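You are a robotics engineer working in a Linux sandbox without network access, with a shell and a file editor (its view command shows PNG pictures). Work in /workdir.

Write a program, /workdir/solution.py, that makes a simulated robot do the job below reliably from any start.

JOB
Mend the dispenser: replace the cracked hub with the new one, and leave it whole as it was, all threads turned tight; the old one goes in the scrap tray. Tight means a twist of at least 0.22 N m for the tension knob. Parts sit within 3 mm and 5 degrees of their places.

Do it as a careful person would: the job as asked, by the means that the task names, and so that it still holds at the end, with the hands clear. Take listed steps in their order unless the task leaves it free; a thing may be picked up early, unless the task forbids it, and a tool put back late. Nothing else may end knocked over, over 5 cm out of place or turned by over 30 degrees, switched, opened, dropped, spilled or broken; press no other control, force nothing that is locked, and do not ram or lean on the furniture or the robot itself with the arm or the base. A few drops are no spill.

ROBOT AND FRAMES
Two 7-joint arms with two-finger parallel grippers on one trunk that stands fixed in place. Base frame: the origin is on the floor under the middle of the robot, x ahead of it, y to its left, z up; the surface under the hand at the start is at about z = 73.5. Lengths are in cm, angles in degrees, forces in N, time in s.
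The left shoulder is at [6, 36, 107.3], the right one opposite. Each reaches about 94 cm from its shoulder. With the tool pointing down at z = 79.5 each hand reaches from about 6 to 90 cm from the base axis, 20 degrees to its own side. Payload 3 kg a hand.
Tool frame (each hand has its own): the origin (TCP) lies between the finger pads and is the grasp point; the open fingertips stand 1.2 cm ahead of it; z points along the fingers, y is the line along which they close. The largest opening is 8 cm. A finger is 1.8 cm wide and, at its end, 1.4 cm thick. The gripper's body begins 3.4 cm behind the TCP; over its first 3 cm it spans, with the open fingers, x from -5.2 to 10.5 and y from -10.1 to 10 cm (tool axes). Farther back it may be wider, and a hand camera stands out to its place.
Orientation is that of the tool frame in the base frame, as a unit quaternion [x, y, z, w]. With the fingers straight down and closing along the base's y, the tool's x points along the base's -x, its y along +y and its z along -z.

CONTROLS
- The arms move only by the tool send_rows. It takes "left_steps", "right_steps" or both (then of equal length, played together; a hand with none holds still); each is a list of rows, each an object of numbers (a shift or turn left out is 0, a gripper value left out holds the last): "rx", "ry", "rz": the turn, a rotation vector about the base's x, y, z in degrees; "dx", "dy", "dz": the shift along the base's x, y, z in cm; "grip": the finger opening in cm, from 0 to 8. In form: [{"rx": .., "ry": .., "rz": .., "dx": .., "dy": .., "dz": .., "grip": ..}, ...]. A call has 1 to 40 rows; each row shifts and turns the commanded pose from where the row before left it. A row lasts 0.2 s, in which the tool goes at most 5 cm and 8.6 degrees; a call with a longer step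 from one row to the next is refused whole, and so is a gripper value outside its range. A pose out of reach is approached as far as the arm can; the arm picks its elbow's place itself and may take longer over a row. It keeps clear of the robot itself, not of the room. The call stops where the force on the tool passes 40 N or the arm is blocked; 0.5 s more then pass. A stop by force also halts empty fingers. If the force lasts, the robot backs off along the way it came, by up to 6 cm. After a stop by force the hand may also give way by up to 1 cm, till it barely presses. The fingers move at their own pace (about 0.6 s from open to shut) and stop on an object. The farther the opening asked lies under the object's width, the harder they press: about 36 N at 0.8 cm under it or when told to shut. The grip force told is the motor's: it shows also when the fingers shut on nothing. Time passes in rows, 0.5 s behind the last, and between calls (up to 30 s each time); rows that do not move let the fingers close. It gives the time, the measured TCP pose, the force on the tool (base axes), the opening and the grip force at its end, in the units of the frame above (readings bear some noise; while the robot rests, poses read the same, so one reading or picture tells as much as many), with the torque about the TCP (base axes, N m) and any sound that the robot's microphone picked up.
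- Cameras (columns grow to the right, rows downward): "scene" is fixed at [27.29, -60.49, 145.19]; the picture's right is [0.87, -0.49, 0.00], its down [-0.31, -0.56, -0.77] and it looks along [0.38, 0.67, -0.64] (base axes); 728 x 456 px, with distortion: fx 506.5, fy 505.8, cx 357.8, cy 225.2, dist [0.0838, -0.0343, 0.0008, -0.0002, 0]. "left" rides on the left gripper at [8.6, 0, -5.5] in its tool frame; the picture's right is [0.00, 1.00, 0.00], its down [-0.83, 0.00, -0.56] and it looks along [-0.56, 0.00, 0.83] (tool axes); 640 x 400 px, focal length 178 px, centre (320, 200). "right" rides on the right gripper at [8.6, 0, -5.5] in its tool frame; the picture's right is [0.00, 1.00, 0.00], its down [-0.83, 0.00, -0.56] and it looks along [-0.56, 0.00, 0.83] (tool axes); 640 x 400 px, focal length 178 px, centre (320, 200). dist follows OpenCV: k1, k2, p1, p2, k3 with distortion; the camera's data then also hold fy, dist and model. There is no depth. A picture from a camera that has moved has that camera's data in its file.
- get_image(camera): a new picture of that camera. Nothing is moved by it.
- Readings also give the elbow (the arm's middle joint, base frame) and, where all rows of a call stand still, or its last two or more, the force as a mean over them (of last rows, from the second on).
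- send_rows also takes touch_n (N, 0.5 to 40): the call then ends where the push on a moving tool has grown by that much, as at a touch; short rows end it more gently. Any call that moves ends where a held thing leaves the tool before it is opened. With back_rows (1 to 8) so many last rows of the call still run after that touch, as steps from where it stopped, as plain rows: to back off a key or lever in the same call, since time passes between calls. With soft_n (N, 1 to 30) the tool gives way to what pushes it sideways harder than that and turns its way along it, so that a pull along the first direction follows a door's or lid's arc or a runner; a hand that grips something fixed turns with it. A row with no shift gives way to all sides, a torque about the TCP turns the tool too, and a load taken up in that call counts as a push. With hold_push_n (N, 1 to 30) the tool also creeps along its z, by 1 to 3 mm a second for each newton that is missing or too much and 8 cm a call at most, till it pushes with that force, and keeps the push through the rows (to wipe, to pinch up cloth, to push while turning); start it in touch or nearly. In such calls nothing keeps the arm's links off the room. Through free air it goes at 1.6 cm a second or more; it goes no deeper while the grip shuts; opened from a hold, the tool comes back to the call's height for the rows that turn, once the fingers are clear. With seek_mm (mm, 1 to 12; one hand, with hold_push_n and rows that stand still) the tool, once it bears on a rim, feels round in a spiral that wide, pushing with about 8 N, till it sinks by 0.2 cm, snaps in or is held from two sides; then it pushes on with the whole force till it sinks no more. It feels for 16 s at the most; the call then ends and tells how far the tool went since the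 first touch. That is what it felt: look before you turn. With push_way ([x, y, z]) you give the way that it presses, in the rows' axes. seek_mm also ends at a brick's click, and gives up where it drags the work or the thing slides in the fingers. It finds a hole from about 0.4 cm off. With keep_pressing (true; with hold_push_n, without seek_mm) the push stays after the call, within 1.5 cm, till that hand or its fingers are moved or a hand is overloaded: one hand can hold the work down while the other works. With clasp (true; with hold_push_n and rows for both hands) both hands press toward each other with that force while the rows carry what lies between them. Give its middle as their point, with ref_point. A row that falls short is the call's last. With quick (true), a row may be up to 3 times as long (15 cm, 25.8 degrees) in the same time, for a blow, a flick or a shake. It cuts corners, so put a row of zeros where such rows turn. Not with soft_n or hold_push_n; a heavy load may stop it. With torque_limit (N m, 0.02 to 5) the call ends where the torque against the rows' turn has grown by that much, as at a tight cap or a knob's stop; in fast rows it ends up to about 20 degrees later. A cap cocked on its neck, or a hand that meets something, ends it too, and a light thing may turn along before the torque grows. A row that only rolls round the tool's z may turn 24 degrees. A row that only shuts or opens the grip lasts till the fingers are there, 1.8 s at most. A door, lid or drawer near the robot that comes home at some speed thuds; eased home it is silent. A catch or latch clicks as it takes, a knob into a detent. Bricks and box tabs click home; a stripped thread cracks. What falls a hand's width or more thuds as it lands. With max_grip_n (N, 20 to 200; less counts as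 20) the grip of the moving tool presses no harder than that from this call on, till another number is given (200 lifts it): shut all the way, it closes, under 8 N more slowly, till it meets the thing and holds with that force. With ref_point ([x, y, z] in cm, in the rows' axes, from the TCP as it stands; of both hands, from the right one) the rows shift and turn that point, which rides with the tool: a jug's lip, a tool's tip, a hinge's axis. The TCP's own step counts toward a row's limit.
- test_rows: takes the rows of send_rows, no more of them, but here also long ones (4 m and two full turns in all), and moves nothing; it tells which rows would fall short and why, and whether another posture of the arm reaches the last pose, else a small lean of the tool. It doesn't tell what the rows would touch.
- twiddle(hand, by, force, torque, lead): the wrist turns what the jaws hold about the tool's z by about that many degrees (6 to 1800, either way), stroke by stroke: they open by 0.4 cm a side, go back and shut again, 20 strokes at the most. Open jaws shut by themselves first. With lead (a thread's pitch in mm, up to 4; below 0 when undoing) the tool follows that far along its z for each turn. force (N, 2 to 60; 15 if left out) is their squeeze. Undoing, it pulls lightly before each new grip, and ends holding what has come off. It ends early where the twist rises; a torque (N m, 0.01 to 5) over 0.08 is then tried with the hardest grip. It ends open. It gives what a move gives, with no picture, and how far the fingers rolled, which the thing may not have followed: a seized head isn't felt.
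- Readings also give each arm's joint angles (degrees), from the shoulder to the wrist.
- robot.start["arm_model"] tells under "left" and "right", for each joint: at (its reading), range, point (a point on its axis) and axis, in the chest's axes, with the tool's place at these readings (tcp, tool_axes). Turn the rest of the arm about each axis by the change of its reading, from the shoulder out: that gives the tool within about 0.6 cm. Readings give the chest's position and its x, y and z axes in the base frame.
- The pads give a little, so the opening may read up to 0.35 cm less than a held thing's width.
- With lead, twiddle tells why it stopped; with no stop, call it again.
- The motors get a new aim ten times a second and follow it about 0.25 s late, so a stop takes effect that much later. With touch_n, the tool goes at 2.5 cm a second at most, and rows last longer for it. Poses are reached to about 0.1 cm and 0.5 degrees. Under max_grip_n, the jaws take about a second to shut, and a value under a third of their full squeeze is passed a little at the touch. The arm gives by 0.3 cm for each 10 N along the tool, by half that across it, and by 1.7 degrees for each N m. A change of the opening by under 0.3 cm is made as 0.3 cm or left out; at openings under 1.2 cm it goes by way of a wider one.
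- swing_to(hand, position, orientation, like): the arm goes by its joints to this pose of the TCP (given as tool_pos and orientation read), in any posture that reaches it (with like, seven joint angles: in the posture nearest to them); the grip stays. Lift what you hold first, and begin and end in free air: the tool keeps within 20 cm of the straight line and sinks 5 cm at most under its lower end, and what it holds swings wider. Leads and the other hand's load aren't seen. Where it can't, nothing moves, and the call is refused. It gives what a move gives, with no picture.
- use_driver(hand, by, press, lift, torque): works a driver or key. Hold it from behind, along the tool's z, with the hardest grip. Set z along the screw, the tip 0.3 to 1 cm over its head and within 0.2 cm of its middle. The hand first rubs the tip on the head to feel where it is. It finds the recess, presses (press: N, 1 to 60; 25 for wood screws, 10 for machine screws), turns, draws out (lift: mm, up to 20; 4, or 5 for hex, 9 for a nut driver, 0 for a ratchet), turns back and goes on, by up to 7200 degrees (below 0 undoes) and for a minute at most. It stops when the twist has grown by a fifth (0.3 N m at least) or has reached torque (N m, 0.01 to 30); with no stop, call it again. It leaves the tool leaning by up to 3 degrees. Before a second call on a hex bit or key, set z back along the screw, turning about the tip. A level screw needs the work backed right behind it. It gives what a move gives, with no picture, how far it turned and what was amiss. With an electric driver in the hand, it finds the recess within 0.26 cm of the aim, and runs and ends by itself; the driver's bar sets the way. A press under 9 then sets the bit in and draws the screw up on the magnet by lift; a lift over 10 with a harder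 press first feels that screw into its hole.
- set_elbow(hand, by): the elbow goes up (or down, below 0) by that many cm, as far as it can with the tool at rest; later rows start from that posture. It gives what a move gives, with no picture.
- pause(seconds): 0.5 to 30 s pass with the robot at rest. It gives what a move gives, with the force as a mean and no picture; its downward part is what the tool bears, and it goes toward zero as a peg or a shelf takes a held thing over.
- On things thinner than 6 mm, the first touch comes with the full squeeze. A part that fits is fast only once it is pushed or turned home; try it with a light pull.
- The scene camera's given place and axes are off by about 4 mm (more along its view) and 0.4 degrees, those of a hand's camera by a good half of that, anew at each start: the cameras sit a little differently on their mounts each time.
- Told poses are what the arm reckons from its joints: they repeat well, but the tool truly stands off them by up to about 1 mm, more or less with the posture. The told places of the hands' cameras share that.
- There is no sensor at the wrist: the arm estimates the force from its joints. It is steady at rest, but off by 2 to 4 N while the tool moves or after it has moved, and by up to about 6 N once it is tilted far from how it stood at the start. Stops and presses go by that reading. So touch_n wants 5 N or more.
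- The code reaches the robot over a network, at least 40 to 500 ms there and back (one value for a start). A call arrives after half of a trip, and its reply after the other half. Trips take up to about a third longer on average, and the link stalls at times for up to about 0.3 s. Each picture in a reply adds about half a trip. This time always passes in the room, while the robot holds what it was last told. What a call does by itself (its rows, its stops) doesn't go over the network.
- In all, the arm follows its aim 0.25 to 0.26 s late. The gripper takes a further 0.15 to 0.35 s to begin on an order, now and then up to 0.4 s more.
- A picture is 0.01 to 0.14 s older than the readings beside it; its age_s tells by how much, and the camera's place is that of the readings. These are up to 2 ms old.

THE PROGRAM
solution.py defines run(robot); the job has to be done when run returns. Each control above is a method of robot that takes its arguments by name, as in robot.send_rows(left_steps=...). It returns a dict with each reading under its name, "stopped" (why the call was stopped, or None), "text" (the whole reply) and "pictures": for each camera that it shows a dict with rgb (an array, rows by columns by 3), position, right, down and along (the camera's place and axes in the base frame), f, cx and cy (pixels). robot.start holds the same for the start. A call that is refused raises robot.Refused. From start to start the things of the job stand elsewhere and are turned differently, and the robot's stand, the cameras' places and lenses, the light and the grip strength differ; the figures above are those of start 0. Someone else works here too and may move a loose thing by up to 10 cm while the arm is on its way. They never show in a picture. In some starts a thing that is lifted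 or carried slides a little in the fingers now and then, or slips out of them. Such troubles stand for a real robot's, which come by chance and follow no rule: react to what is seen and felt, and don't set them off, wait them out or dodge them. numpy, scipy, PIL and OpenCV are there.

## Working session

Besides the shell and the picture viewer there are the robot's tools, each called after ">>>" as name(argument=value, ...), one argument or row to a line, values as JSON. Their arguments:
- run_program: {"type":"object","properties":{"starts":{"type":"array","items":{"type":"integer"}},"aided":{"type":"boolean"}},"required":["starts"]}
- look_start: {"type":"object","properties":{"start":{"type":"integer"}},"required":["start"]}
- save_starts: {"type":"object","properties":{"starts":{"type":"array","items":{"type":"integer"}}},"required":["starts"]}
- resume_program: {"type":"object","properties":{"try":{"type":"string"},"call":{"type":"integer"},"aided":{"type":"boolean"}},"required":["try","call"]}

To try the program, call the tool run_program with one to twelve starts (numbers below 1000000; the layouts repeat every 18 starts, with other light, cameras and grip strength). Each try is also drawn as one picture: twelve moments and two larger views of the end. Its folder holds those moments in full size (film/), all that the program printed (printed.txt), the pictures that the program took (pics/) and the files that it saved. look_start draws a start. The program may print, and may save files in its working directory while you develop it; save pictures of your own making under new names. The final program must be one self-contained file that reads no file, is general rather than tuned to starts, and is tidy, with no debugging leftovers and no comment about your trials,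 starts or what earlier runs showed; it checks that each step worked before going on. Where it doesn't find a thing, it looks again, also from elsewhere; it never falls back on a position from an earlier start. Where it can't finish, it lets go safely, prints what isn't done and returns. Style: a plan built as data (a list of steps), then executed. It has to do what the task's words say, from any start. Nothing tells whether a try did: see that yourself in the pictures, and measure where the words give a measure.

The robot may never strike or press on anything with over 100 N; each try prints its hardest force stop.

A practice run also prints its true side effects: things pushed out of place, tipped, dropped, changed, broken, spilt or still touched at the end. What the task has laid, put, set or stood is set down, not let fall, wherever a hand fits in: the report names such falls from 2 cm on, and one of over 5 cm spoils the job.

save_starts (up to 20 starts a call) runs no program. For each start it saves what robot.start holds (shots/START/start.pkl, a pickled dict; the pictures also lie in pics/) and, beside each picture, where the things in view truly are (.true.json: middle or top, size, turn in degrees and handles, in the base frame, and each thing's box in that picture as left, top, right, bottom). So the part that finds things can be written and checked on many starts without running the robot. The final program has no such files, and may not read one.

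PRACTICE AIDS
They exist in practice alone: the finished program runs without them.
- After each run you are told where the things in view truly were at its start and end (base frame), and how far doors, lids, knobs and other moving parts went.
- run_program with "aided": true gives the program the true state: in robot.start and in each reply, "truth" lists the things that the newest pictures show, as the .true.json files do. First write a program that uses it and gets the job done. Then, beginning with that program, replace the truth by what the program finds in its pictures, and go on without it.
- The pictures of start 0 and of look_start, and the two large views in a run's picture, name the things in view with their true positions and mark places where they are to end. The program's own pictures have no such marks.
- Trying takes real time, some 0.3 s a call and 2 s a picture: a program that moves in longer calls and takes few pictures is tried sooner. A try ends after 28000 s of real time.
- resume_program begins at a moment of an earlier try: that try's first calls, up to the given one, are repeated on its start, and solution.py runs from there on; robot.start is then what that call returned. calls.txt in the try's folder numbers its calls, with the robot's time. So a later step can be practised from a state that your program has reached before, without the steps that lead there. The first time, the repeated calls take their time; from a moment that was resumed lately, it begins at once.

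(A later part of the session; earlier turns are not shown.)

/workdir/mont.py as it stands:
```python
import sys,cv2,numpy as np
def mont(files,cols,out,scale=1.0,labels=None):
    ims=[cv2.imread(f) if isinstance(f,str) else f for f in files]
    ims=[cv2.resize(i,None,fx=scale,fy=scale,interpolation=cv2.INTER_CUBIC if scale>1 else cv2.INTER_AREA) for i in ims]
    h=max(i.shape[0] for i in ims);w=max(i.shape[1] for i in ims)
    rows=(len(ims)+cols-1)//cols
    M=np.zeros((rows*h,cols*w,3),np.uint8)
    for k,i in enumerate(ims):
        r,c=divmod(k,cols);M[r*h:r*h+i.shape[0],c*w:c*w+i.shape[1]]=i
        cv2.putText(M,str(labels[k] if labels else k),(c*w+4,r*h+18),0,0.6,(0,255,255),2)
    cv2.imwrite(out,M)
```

View /workdir/v/scene_a.png

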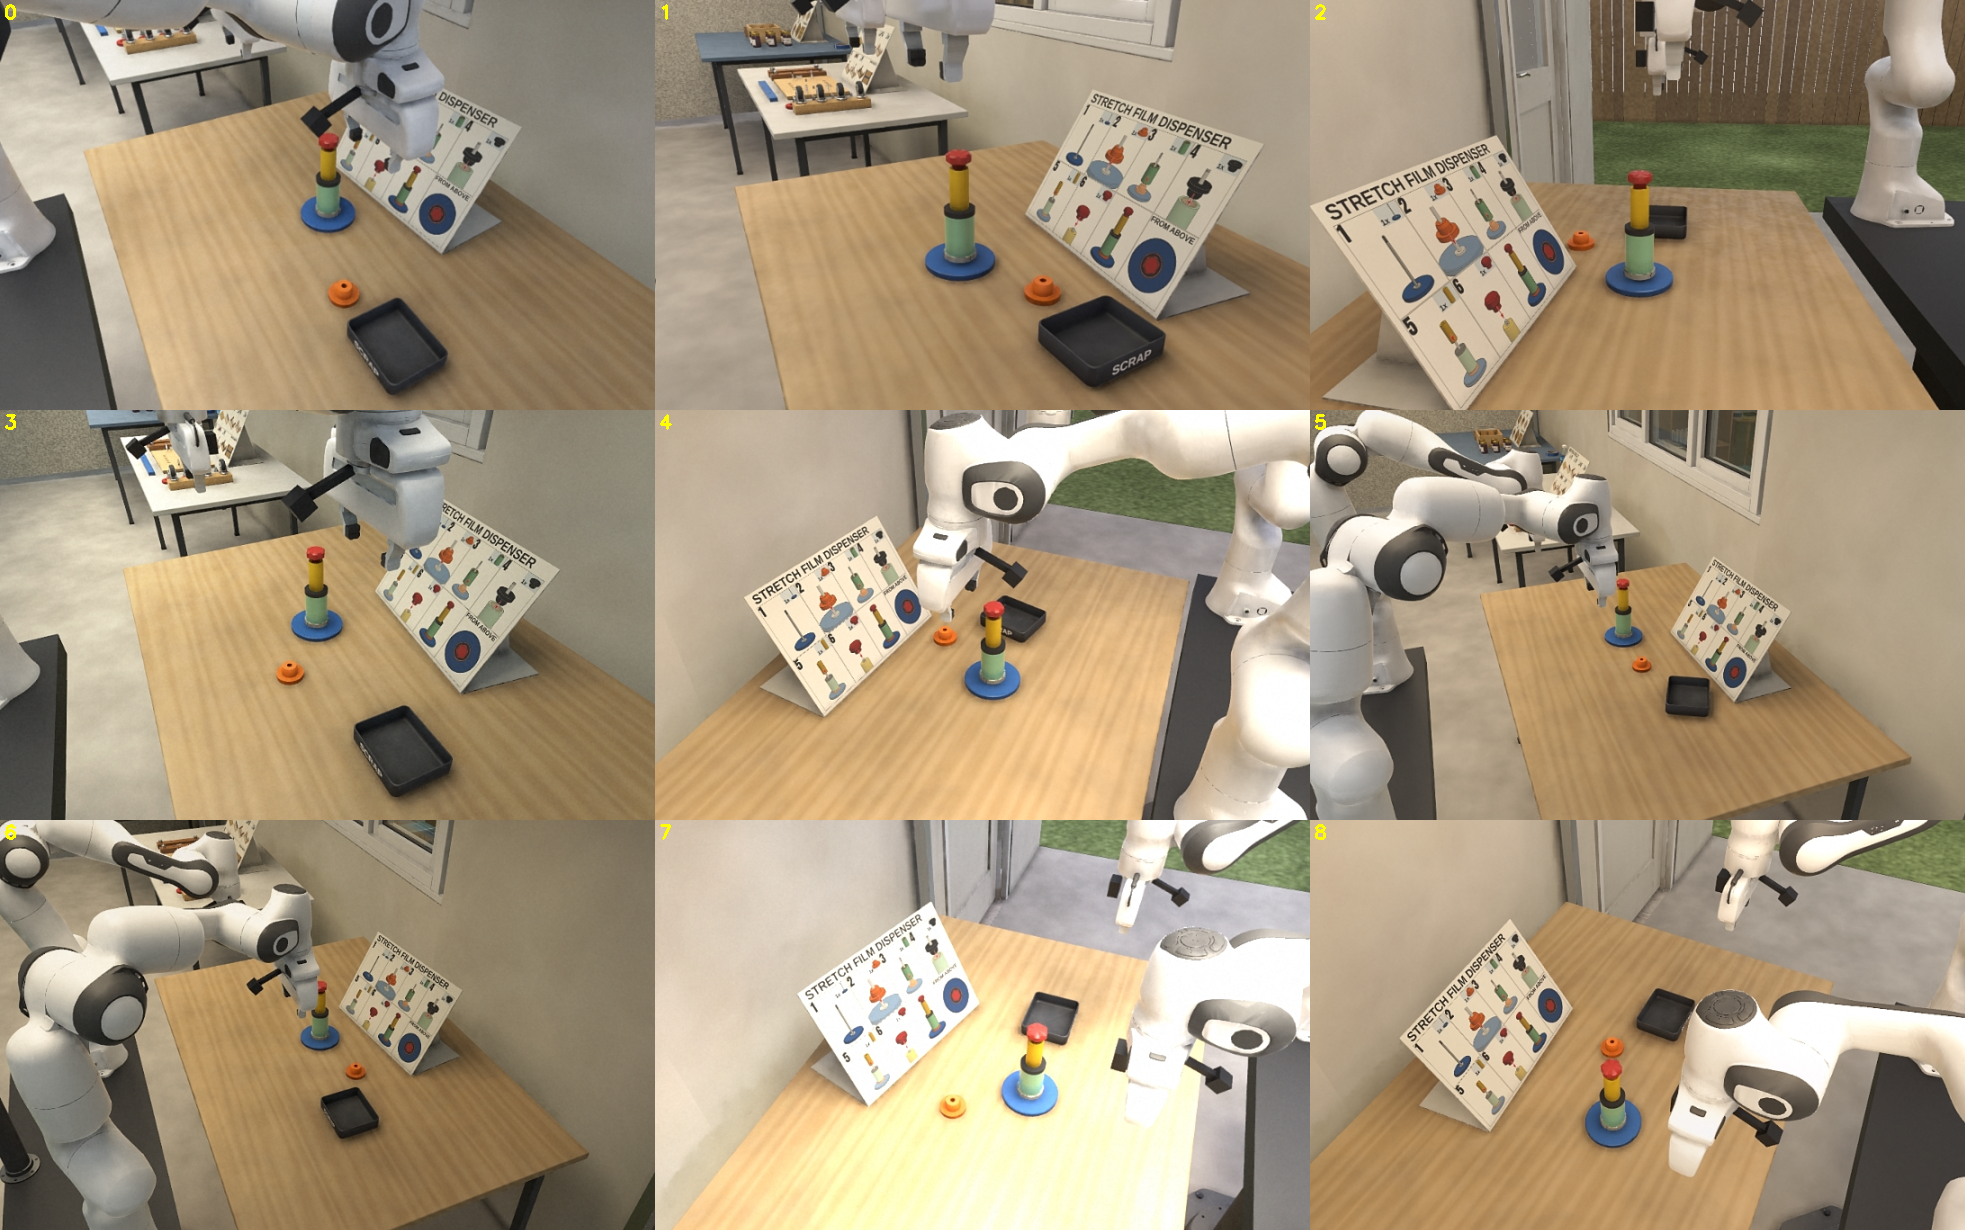

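View /workdir/v/right_a.png

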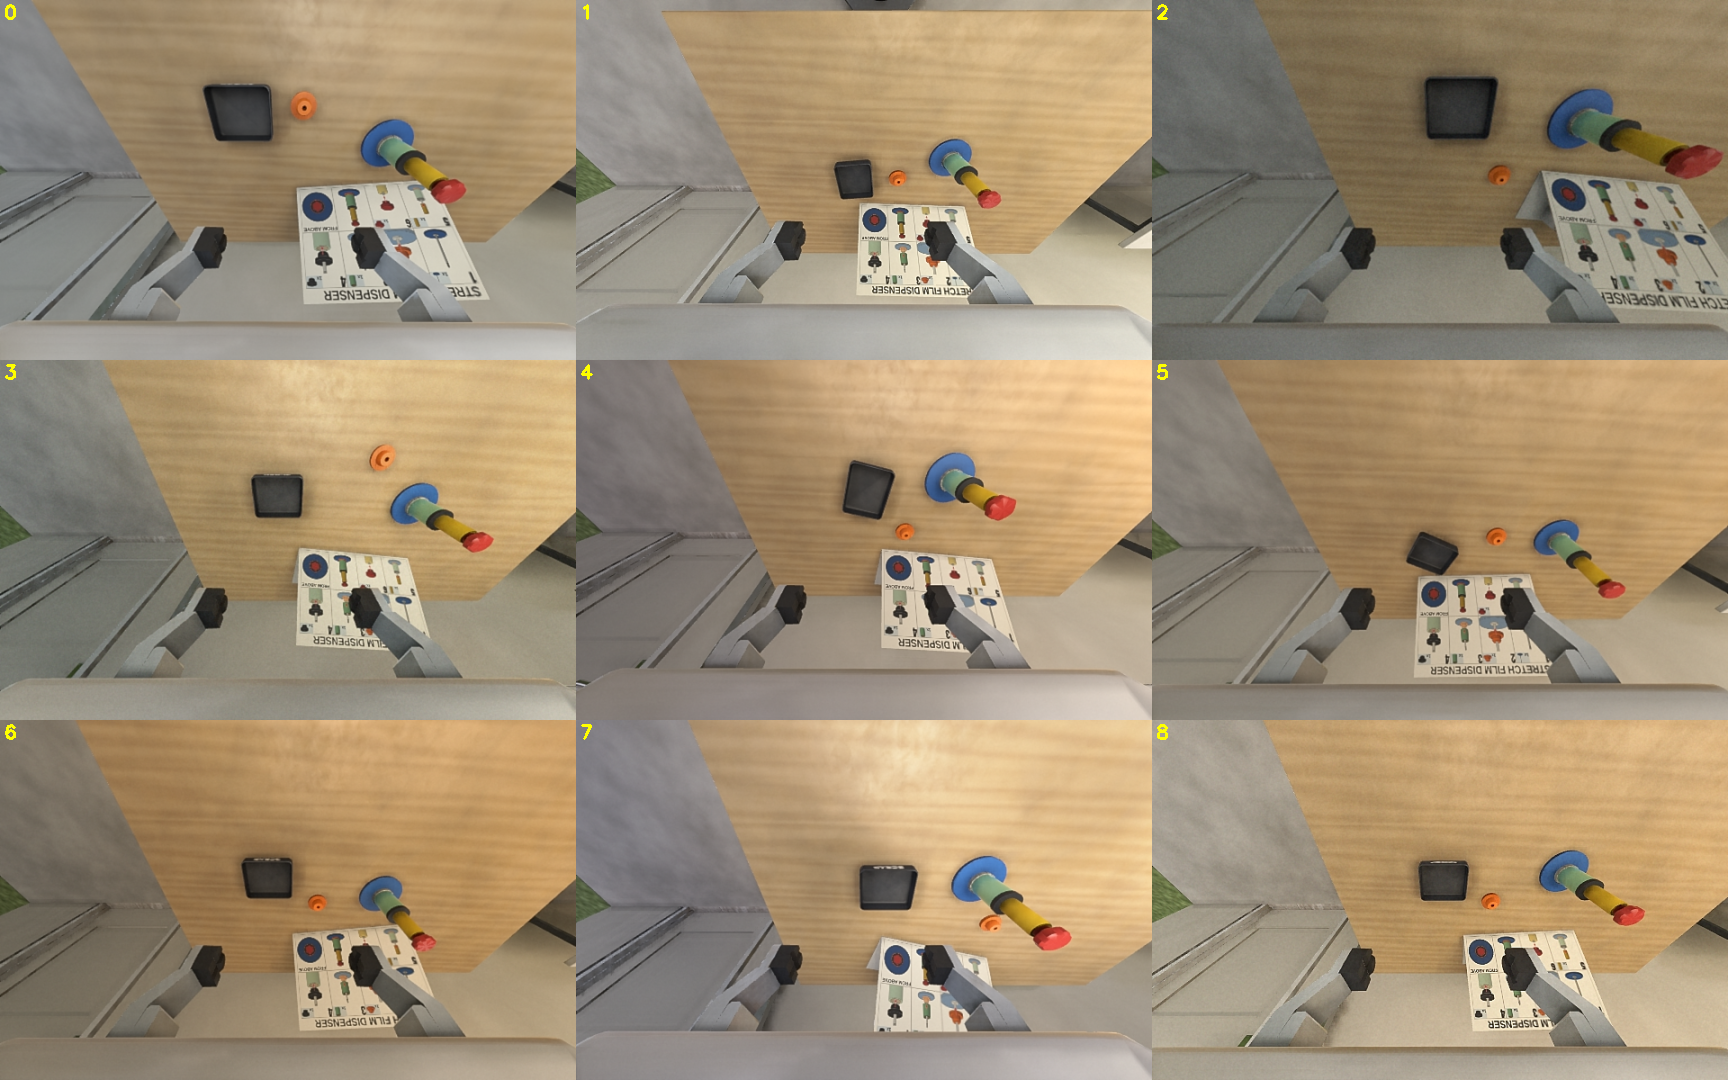

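```bash
cd /workdir; python3 -c "
from mont import *
a=cv2.imread('shots/2/pics/000_scene.png')[140:456,0:420]
b=cv2.imread('shots/1/pics/000_scene.png')[85:401,280:700]
mont([a,b],2,'v/z.png',2.4)
mont([f'shots/{s}/pics/000_scene.png' for s in range(9,18)],3,f'v/scene_b.png',0.75,list(range(9,18)))
"
```

```text
(no output)
```

View /workdir/v/z.png

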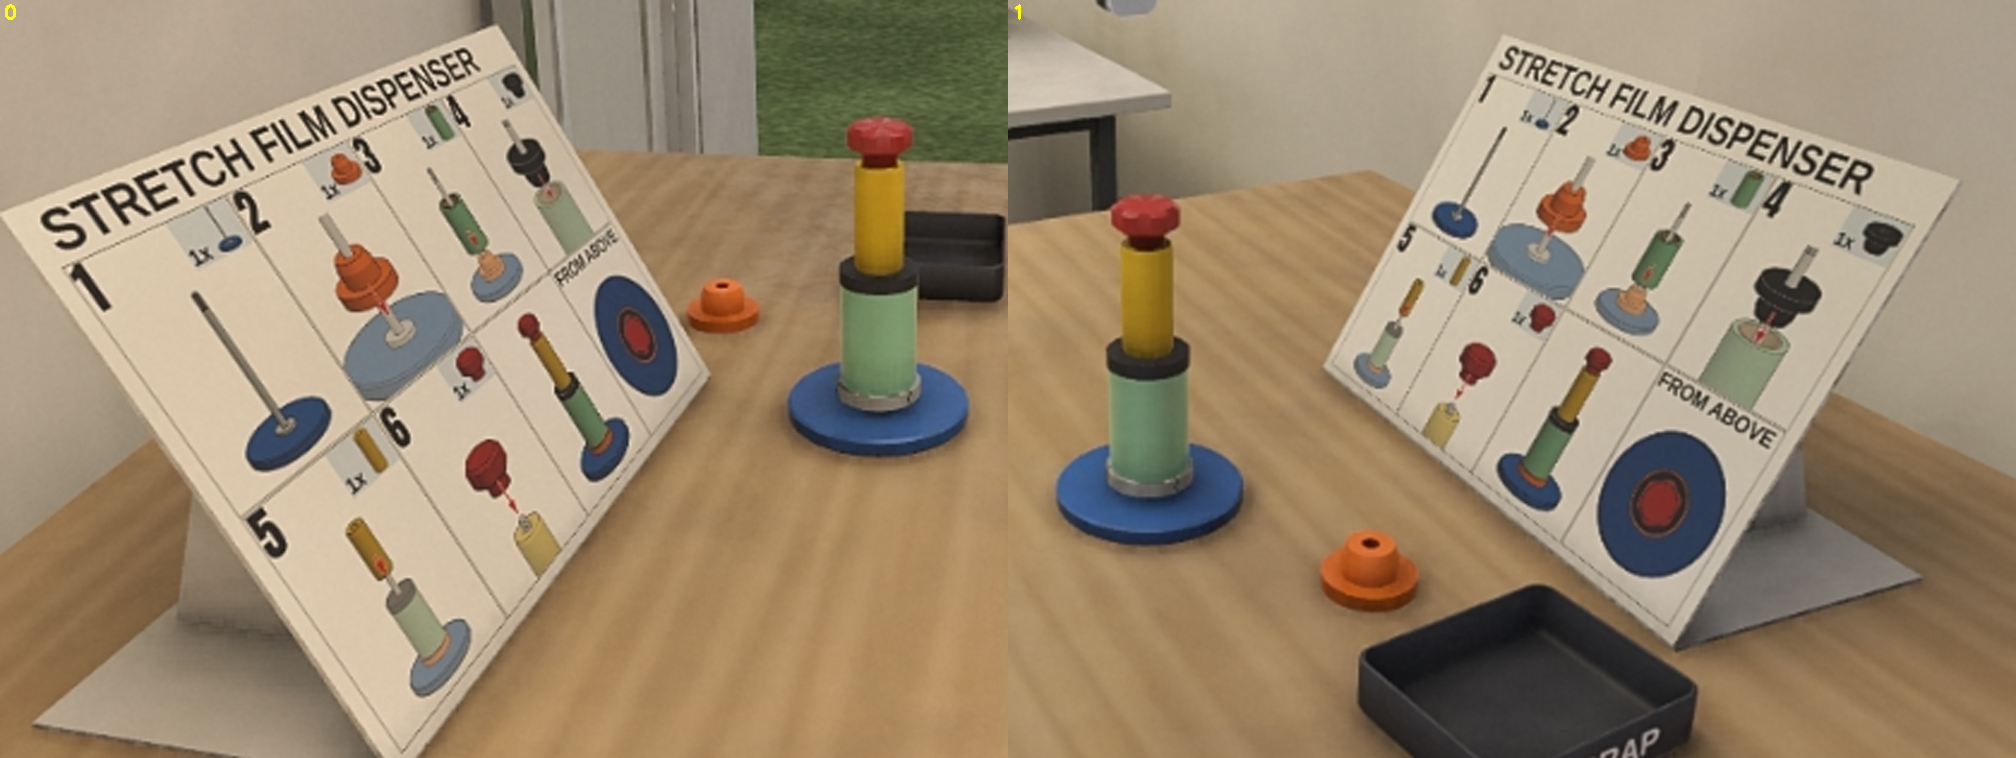

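View /workdir/v/scene_b.png

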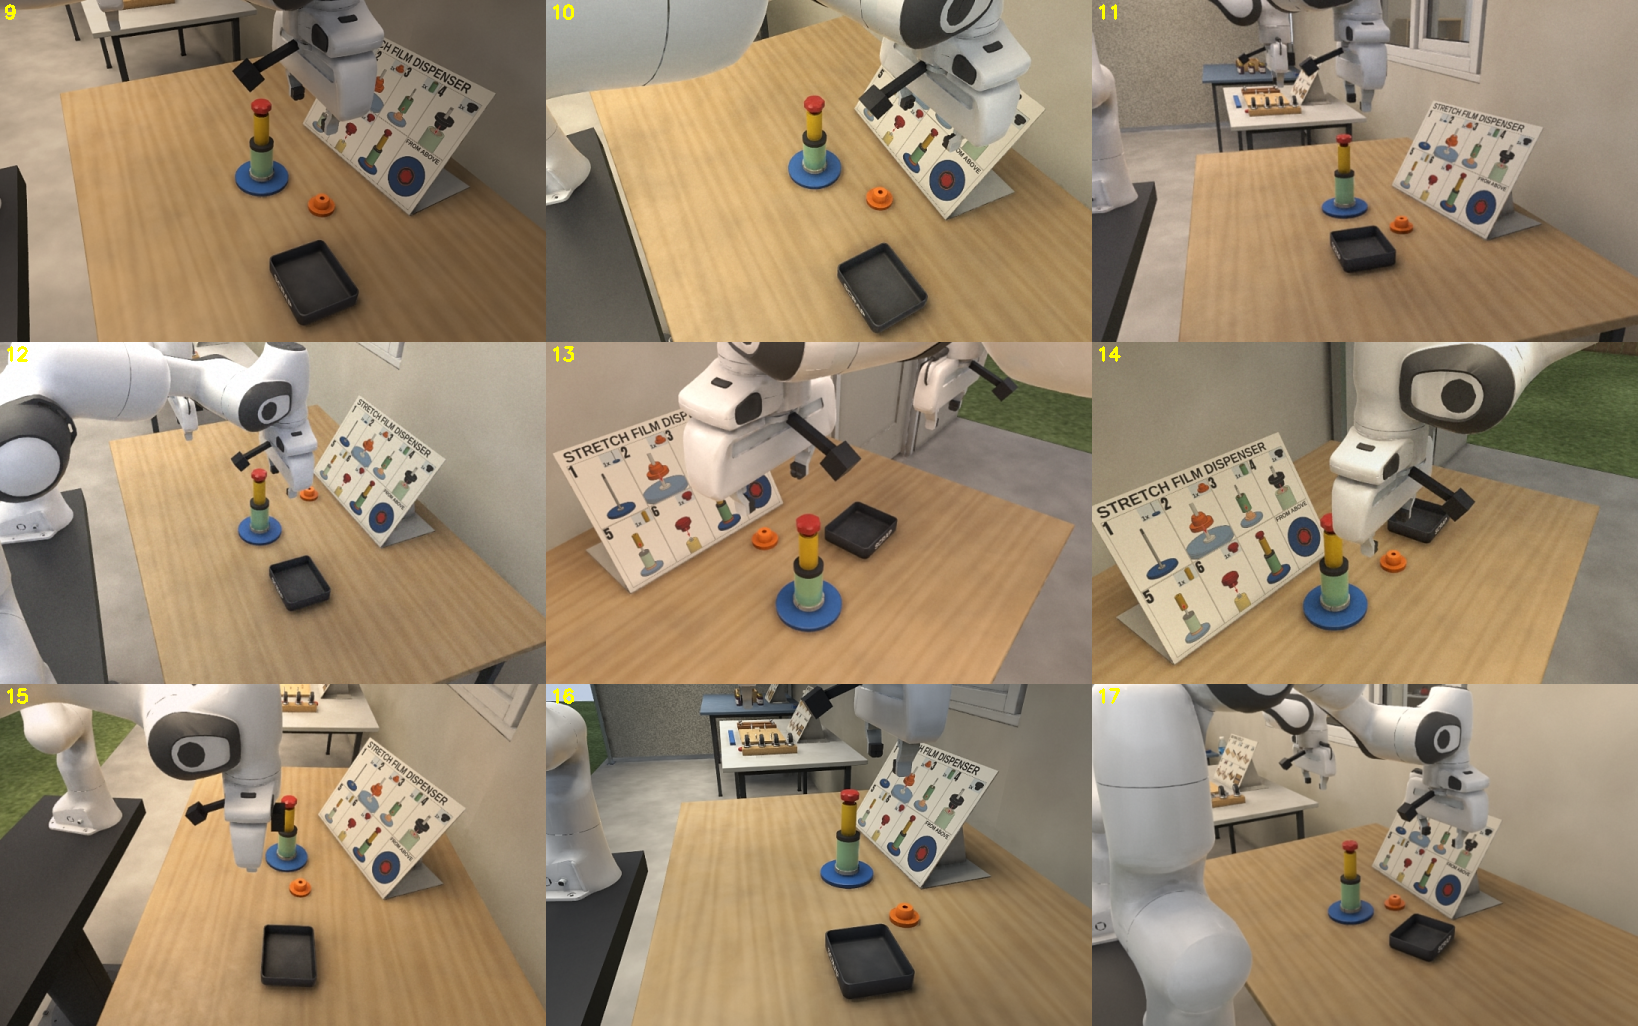

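```bash
cd /workdir; cat > base0.py <<'E'
import numpy as np, pickle, cv2
from scipy.spatial.transform import Rotation as Rot
class Dev:
    def __init__(s,robot):
        s.r=robot; s.last=robot.start; s.n=0
    def pose(s,h):
        return np.array(s.last[h+'_tool_pos'],float), Rot.from_quat(s.last[h+'_orientation'])
    def upd(s,r):
        if 'left_tool_pos' in r: s.last=r
        return r
    def rows(s,h,p,R=None,step=3.0,ang=7.0,grip=None):
        p0,R0=s.pose(h); R=R0 if R is None else R
        d=np.array(p,float)-p0; w=(R*R0.inv()).as_rotvec(degrees=True)
        n=int(max(1,np.ceil(np.linalg.norm(d)/step),np.ceil(np.linalg.norm(w)/ang)))
        row=dict(zip(['dx','dy','dz','rx','ry','rz'],[float(v) for v in np.r_[d,w]/n]))
        if grip is not None: row['grip']=grip
        return [dict(row) for _ in range(n)]
    def move(s,h,p,R=None,step=3.0,ang=7.0,grip=None,**kw):
        rows=s.rows(h,p,R,step,ang,grip)
        for i in range(0,len(rows),40):
            r=s.upd(s.r.send_rows(**{h+'_steps':rows[i:i+40]},**kw))
            if r['stopped']: print('STOP',r['stopped']); break
        return r
    def grip(s,h,w,**kw):
        return s.upd(s.r.send_rows(**{h+'_steps':[{'grip':w}]},**kw))
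    def pic(s,c,name):
        r=s.upd(s.r.get_image(camera=c)); p=r['pictures'][c]
        pickle.dump(dict(pic=p,read={k:v for k,v in s.last.items() if k!='pictures'}),open(name+'.pkl','wb'))
        cv2.imwrite(name+'.png',p['rgb'][...,::-1]); return p
    def show(s,h,tag=''):
        l=s.last; print(tag,h,l['time_s'],l[h+'_tool_pos'],l[h+'_orientation'],'F',l[h+'_wrist_force'],'M',l[h+'_moment'],'w',l[h+'_gripper_width'],l[h+'_grasp_force'],'q',l[h+'_joint angles'])
def frame(z,x):
    z=np.array(z,float);z/=np.linalg.norm(z);x=np.array(x,float);x=x-z*(x@z);x/=np.linalg.norm(x)
    return Rot.from_matrix(np.c_[x,np.cross(z,x),z])
def tool(az,tilt):
    "tool leaning `tilt` from straight down towards azimuth az; camera on the far/upper side for tilt>0"
    a,t=np.radians([az,tilt]); h=np.array([np.cos(a),np.sin(a),0])
    return frame(h*np.sin(t)+[0,0,-np.cos(t)], h*np.cos(t)+[0,0,np.sin(t)])
E
cat base0.py - > solution.py <<'E'
def run(robot):
    d=Dev(robot)
    c=robot.start['pictures']['scene']
    P=c['position']+50*c['along']+8*c['down']
    r=d.move('right',P); print(r['text']); print(r.keys(), r['pictures'].keys())
    for k,a in enumerate([0,45,90,135,-45,-90]):
        x=Rot.from_rotvec(c['down']*np.radians(a)).apply(-c['right'])
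        R=frame(c['down'],x)
        try:
            r=d.upd(robot.swing_to(hand='right',position=list(P),orientation=list(R.as_quat())))
            if k==0: print(r['text'])
        except robot.Refused as e: print('ref',e); continue
        d.show('right',a); d.pic('scene',f'hand{k}')
    r=robot.get_image(camera='left'); print(r['text'], r.keys())
    # close looks with the left hand
    d.move('left',[60,11,108],tool(180,0)); d.pic('left','a0')
    d.move('left',[68.9,11,99],tool(180,0)); d.pic('left','a1')
    d.move('left',[60,11,108],tool(180,0))
    R=tool(-90,80)
    r=robot.test_rows(left_steps=d.rows('left',[68.9,25,90],R,100,400)); print(r['text'])
    d.move('left',[60,35,108],tool(180,0))
    r=d.upd(robot.swing_to(hand='left',position=[68.9,30,100],orientation=list(R.as_quat()))); d.show('left')
    d.move('left',[68.9,20,90],R); d.pic('left','a2'); d.pic('scene','a2s');d.show('left')
    d.move('left',[68.9,19,81],R); d.pic('left','a3'); d.pic('scene','a3s');d.show('left')
E
```

```text
(no output)
```

>>> run_program(
  starts=[0],
  aided=true,
)

```text
start 0: the program ran to its end; ended at 36 s after 28 calls; force stops 0; side effects: none; picture: runs/002_start0/film.png
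truly, at the start (base frame, cm): dispenser foot middle [68.9, 11.0, 83.3], turned -103.0 degrees; hub middle [59.4, -11.6, 75.0], turned 144.0 degrees; green film roll middle [68.9, 11.0, 80.0], turned -103.0 degrees; black roll plug middle [68.9, 11.0, 83.3], turned -103.0 degrees; dispenser grip middle [68.9, 11.0, 88.5], turned -103.0 degrees; tension knob middle [68.9, 11.0, 93.6], turned -103.0 degrees; cracked hub middle [68.9, 11.0, 76.7], turned -103.0 degrees; scrap top [61.0, -26.0, 73.9], turned -90.0 degrees; scrap tray middle [61.0, -26.0, 75.2], turned -90.0 degrees
truly, at the end (base frame, cm): dispenser foot middle [68.9, 11.0, 83.3], turned -103.0 degrees; hub middle [59.4, -11.6, 75.0], turned 144.0 degrees; green film roll middle [68.9, 11.0, 80.0], turned -103.0 degrees; black roll plug middle [68.9, 11.0, 83.3], turned -103.0 degrees; dispenser grip middle [68.9, 11.0, 88.5], turned -103.0 degrees; cracked hub middle [68.9, 11.0, 76.7], turned -103.0 degrees; scrap top [61.0, -26.0, 73.9], turned -90.0 degrees; leaflet middle [91.5, 9.1, 86.8], turned -86.0 degrees; scrap tray middle [61.0, -26.0, 75.2], turned -90.0 degrees
_grasp_force', 'right_joint angles', 'right_elbow', "right joints allow a turn about the tool's z of", 'chest position', 'chest axes', 'truth', 'pictures']) dict_keys([])
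time_s: 4.0
left_tool_pos: [59.83, 34.82, 108.11]
left_orientation: [0.0, 1.0, -0.001, 0.001]
left_wrist_force: [-2.5, -0.5, 1.5]
left_moment: [0.07, -0.08, -0.26]
left_gripper_width: 8.01
left_grasp_force: 0.1
left_joint angles: [1.4, -2.0, -0.1, 119.5, 0.1, 62.5, 1.2]
left_elbow: [13.09, 35.91, 139.21]
right_tool_pos: [43.6, -31.42, 107.08]
right_orientation: [0.238, 0.91, -0.328, -0.086]
right_wrist_force: [1.6, -1.4, -0.5]
right_moment: [0.12, 0.09, -0.44]
right_gripper_width: 8.01
right_grasp_force: 0.0
right_joint angles: [-13.1, -12.9, 31.5, 131.6, -20.0, 89.4, 50.9]
right_elbow: [6.81, -31.78, 139.71]
chest position: [-0.01, 0.01, 107.3]
chest axes: [[1.0, 0.0001, 0.0001], [-0.0001, 1.0, -0.0001], [-0.0001, 0.0001, 1.0]]
0 right 4.0 [43.6, -31.42, 107.08] [0.238, 0.91, -0.328, -0.086] F [1.6, -1.4, -0.5] M [0.12, 0.09, -0.44] w 8.01 0.0 q [-13.1, -12.9, 31.5, 131.6, -20.0, 89.4, 50.9]
45 right 6.0 [43.65, -31.45, 107.09] [0.568, 0.749, -0.338, 0.047] F [1.6, -1.5, -0.4] M [0.16, 0.19, -0.34] w 8.01 0.1 q [-43.7, -22.8, 59.0, 132.2, -11.1, 86.1, 86.3]
90 right 8.4 [43.6, -31.47, 107.08] [0.811, 0.475, -0.295, 0.17] F [1.6, -0.4, 0.7] M [0.07, 0.14, -0.28] w 8.01 0.1 q [-72.9, -73.6, 72.7, 130.8, 26.6, 93.4, 90.9]
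135 right 15.6 [43.58, -31.45, 107.05] [0.932, 0.129, -0.205, 0.271] F [2.7, -2.2, 1.6] M [0.32, 0.22, -0.38] w 8.01 0.1 q [35.7, -11.2, -14.7, 131.0, -26.4, 92.9, -167.1]
-45 right 19.6 [43.61, -31.5, 107.02] [-0.128, 0.931, -0.271, -0.208] F [1.6, -1.3, -0.1] M [-0.06, 0.1, -0.27] w 8.01 0.1 q [-70.5, -66.4, 73.2, 131.3, 21.8, 90.5, -38.8]
-90 right 21.4 [43.62, -31.4, 107.03] [-0.476, 0.811, -0.171, -0.292] F [2.5, -0.5, 0.2] M [0.09, 0.09, -0.37] w 8.01 0.0 q [-59.3, -40.7, 70.1, 132.7, 3.2, 84.8, -63.7]
taken dict_keys(['stopped', 'text', 'taken', 'truth', 'pictures'])
every row is in reach
 left 32.5 [68.88, 30.0, 100.03] [-0.54, 0.543, -0.454, -0.455] F [-1.2, -2.7, 0.6] M [0.19, -0.01, 0.17] w 8.01 0.0 q [-33.3, 35.4, 24.5, 99.9, 63.4, 83.9, 49.1]
 left 34.1 [68.88, 19.93, 89.95] [0.541, -0.541, 0.456, 0.454] F [-2.6, 0.6, 1.5] M [0.28, -0.05, 0.26] w 8.01 0.1 q [-24.9, 45.2, 26.4, 100.8, 67.7, 71.4, 41.1]
 left 35.8 [68.9, 19.06, 81.01] [0.543, -0.541, 0.452, 0.456] F [-3.3, 0.6, -0.2] M [-0.04, 0.08, 0.28] w 8.01 0.1 q [-21.9, 56.7, 24.4, 94.5, 66.2, 69.1, 36.8]
```

```bash
cd /workdir; ls runs/002_start0 runs/002_start0/*/ | head -70; head -30 runs/002_start0/printed.txt | cut -c1-400; python3 -c "
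from mont import *
import glob
mont([cv2.imread(f'runs/002_start0/hand{k}.png')[:400,150:600] for k in range(6)],3,'v/z.png',1.4)
mont([f'runs/002_start0/{k}.png' for k in ['a0','a1','a2','a3','a2s','a3s']],2,'v/z2.png',1.3)
"
```

```text
runs/002_start0:
a0.pkl
a0.png
a1.pkl
a1.png
a2.pkl
a2.png
a2s.pkl
a2s.png
a3.pkl
a3.png
a3s.pkl
a3s.png
calls.txt
film
film.png
hand0.pkl
hand0.png
hand1.pkl
hand1.png
hand2.pkl
hand2.png
hand3.pkl
hand3.png
hand4.pkl
hand4.png
hand5.pkl
hand5.png
pics
printed.txt
solution.py

runs/002_start0/film/:
00_0s.png
01_4s.png
02_6s.png
03_9s.png
04_16s.png
05_16s.png
06_22s.png
07_28s.png
08_34s.png
09_35s.png
10_36s.png
11_36s.png

runs/002_start0/pics/:
000_left.json
000_left.png
000_right.json
000_right.png
000_scene.json
000_scene.png
003_scene.json
003_scene.png
005_scene.json
005_scene.png
007_scene.json
007_scene.png
010_scene.json
010_scene.png
012_scene.json
012_scene.png
014_scene.json
014_scene.png
015_left.json
015_left.png
017_left.json
017_left.png
019_left.json
time_s: 2.2
left_tool_pos: [59.86, 34.8, 108.08]
left_orientation: [0.0, 1.0, -0.001, 0.0]
left_wrist_force: [0.1, -1.1, 1.2]
left_moment: [0.08, -0.04, -0.05]
left_gripper_width: 8.01
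left_grasp_force: 0.1
left_joint angles: [1.4, -2.0, -0.1, 119.4, 0.1, 62.5, 1.2]
left_elbow: [13.21, 35.8, 139.2]
right_tool_pos: [43.58, -31.38, 106.97]
right_orientation: [0.0, 1.0, 0.001, 0.001]
right_wrist_force: [2.2, -0.2, 1.1]
right_moment: [0.19, 0.25, -0.06]
right_gripper_width: 8.01
right_grasp_force: 0.0
right_joint angles: [9.6, -30.0, -2.4, 148.6, -1.3, 61.3, 8.1]
right_elbow: [-2.51, -37.79, 138.81]
right joints allow a turn about the tool's z of: [160.0, -270.0]
chest position: [0.02, 0.0, 107.3]
chest axes: [[1.0, -0.0001, -0.0002], [0.0001, 1.0, 0.0], [0.0002, 0.0, 1.0]]
dict_keys(['stopped', 'text', 'time_s', 'left_tool_pos', 'left_orientation', 'left_wrist_force', 'left_moment', 'left_gripper_width', 'left_grasp_force', 'left_joint angles', 'left_elbow', 'right_tool_pos', 'right_orientation', 'right_wrist_force', 'right_moment', 'right_gripper_width', 'right_grasp_force', 'right_joint angles', 'right_elbow', "right joints allow a turn about the tool's z of", 'ch
time_s: 4.0
left_tool_pos: [59.83, 34.82, 108.11]
left_orientation: [0.0, 1.0, -0.001, 0.001]
left_wrist_force: [-2.5, -0.5, 1.5]
left_moment: [0.07, -0.08, -0.26]
left_gripper_width: 8.01
left_grasp_force: 0.1
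left_joint angles: [1.4, -2.0, -0.1, 119.5, 0.1, 62.5, 1.2]
left_elbow: [13.09, 35.91, 139.21]
```

View /workdir/v/z.png

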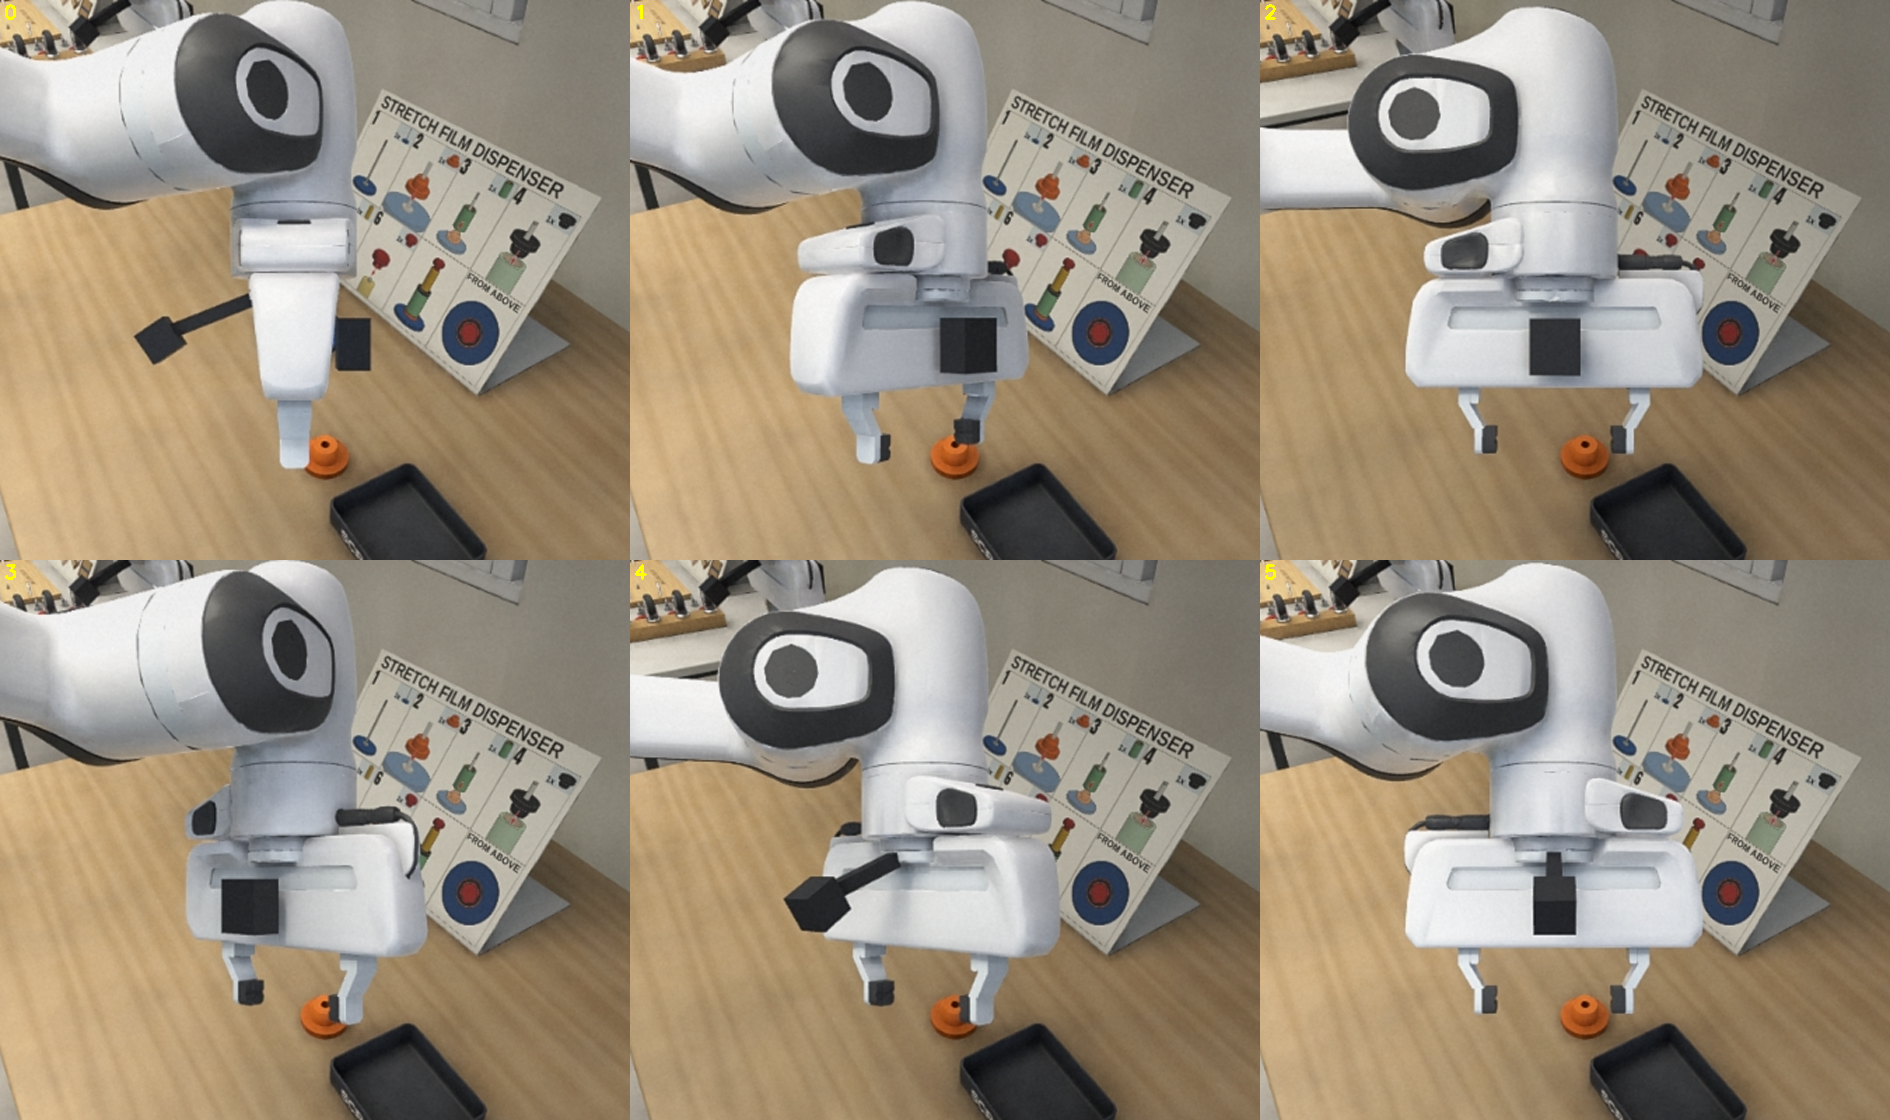

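View /workdir/v/z2.png

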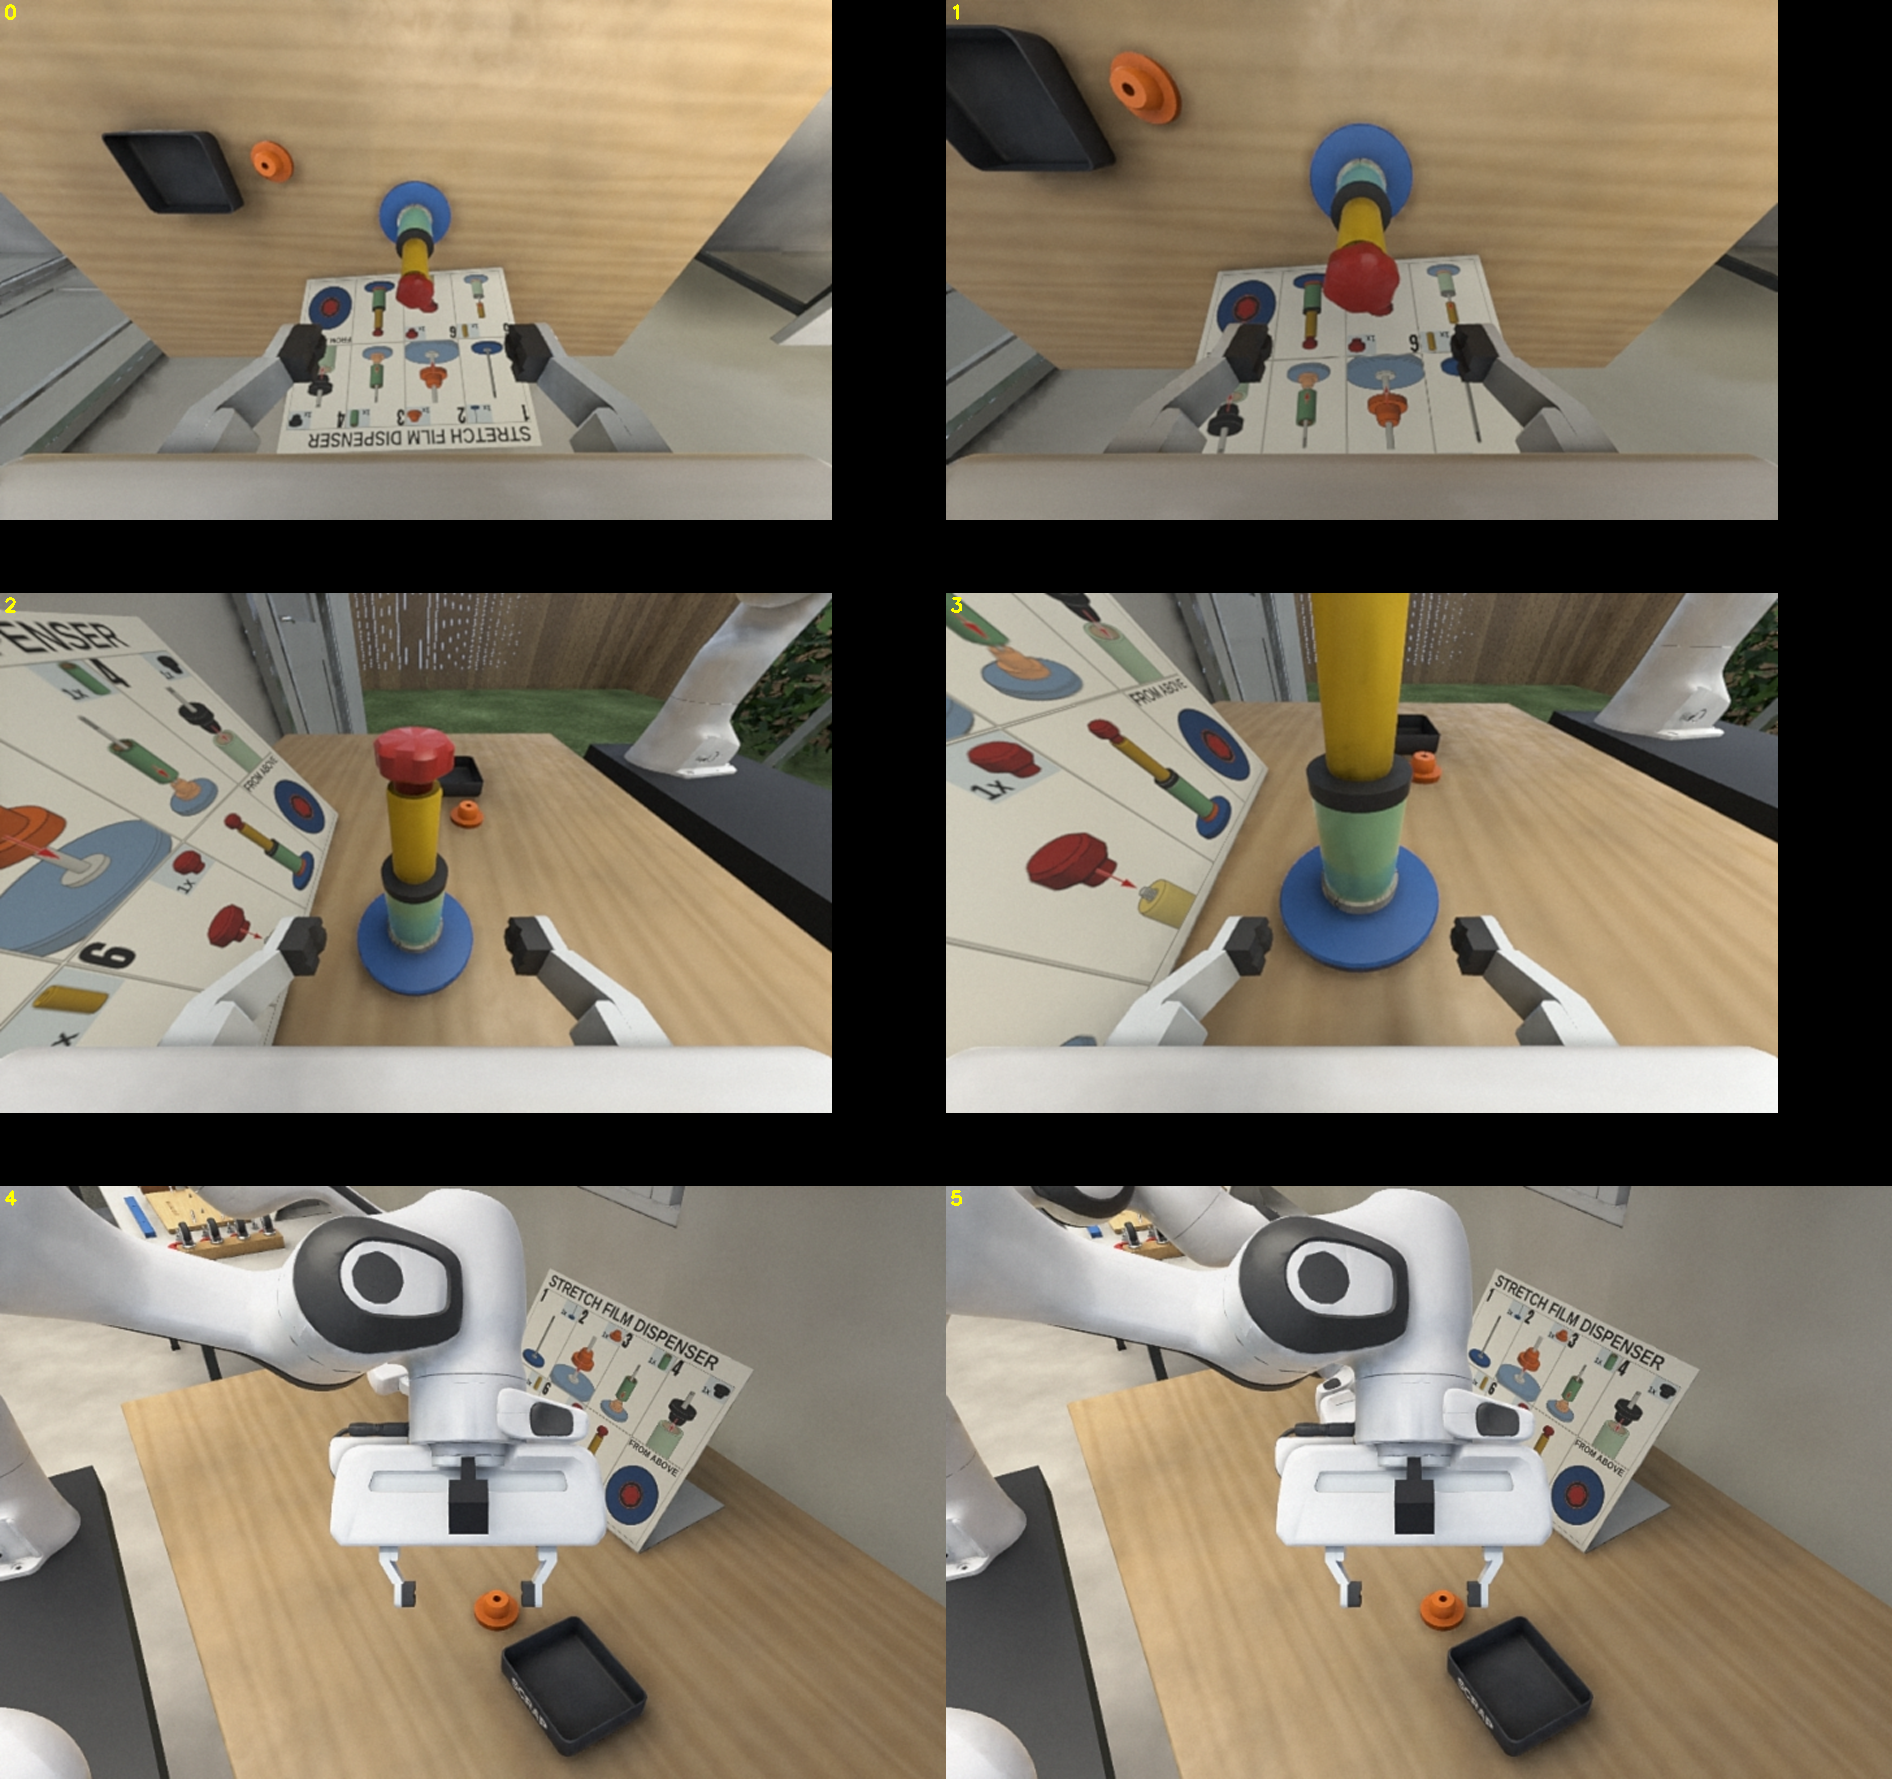

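```bash
cd /workdir; cat > t1.py <<'E'
import pickle,cv2,numpy as np
from scipy.spatial.transform import Rotation as Rot
def proj(c,P):
    d=np.atleast_2d(P)-c['position']; z=d@c['along']; x=d@c['right']/z; y=d@c['down']/z
    if 'dist' in c:
        k1,k2,p1,p2,k3=c['dist']; r2=x*x+y*y; g=1+k1*r2+k2*r2**2+k3*r2**3
        x,y=x*g+2*p1*x*y+p2*(r2+2*x*x), y*g+p1*(r2+2*y*y)+2*p2*x*y
    return np.c_[c['f']*x+c['cx'],c.get('fy',c['f'])*y+c['cy']]
if __name__=='__main__':
  out=[]
  for name,ax,sh in [('hand0',0,-1.5),('hand2',1,0)]:
    d=pickle.load(open(f'runs/002_start0/{name}.pkl','rb'));c=d['pic'];r=d['read']
    R=Rot.from_quat(r['right_orientation']).as_matrix();p=np.array(r['right_tool_pos'])
    S=36;a,z=np.meshgrid(np.arange(-12,12,1/S),np.arange(-15,3,1/S))
    L=np.zeros(a.shape+(3,));L[...,ax]=a;L[...,2]=z
    uv=proj(c,(L.reshape(-1,3)@R.T+p)).reshape(a.shape+(2,)).astype(np.float32)
    im=cv2.remap(np.ascontiguousarray(c['rgb'][...,::-1]),uv[...,0],uv[...,1],cv2.INTER_CUBIC)
    for i in range(-12,12):
        for j in range(-15,3): cv2.circle(im,((i+12)*S,(j+15)*S),2 if i%5 or j%5 else 4,(0,0,255) if i and j else (255,0,0),-1)
    out.append(im)
  cv2.imwrite('v/z.png',np.hstack(out))
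E
python3 t1.py; cat runs/002_start0/calls.txt | head -5
```

```text
1 2.2 s send_rows
2 4.0 s swing_to
3 4.2 s get_image
4 6.0 s swing_to
5 6.1 s get_image
```

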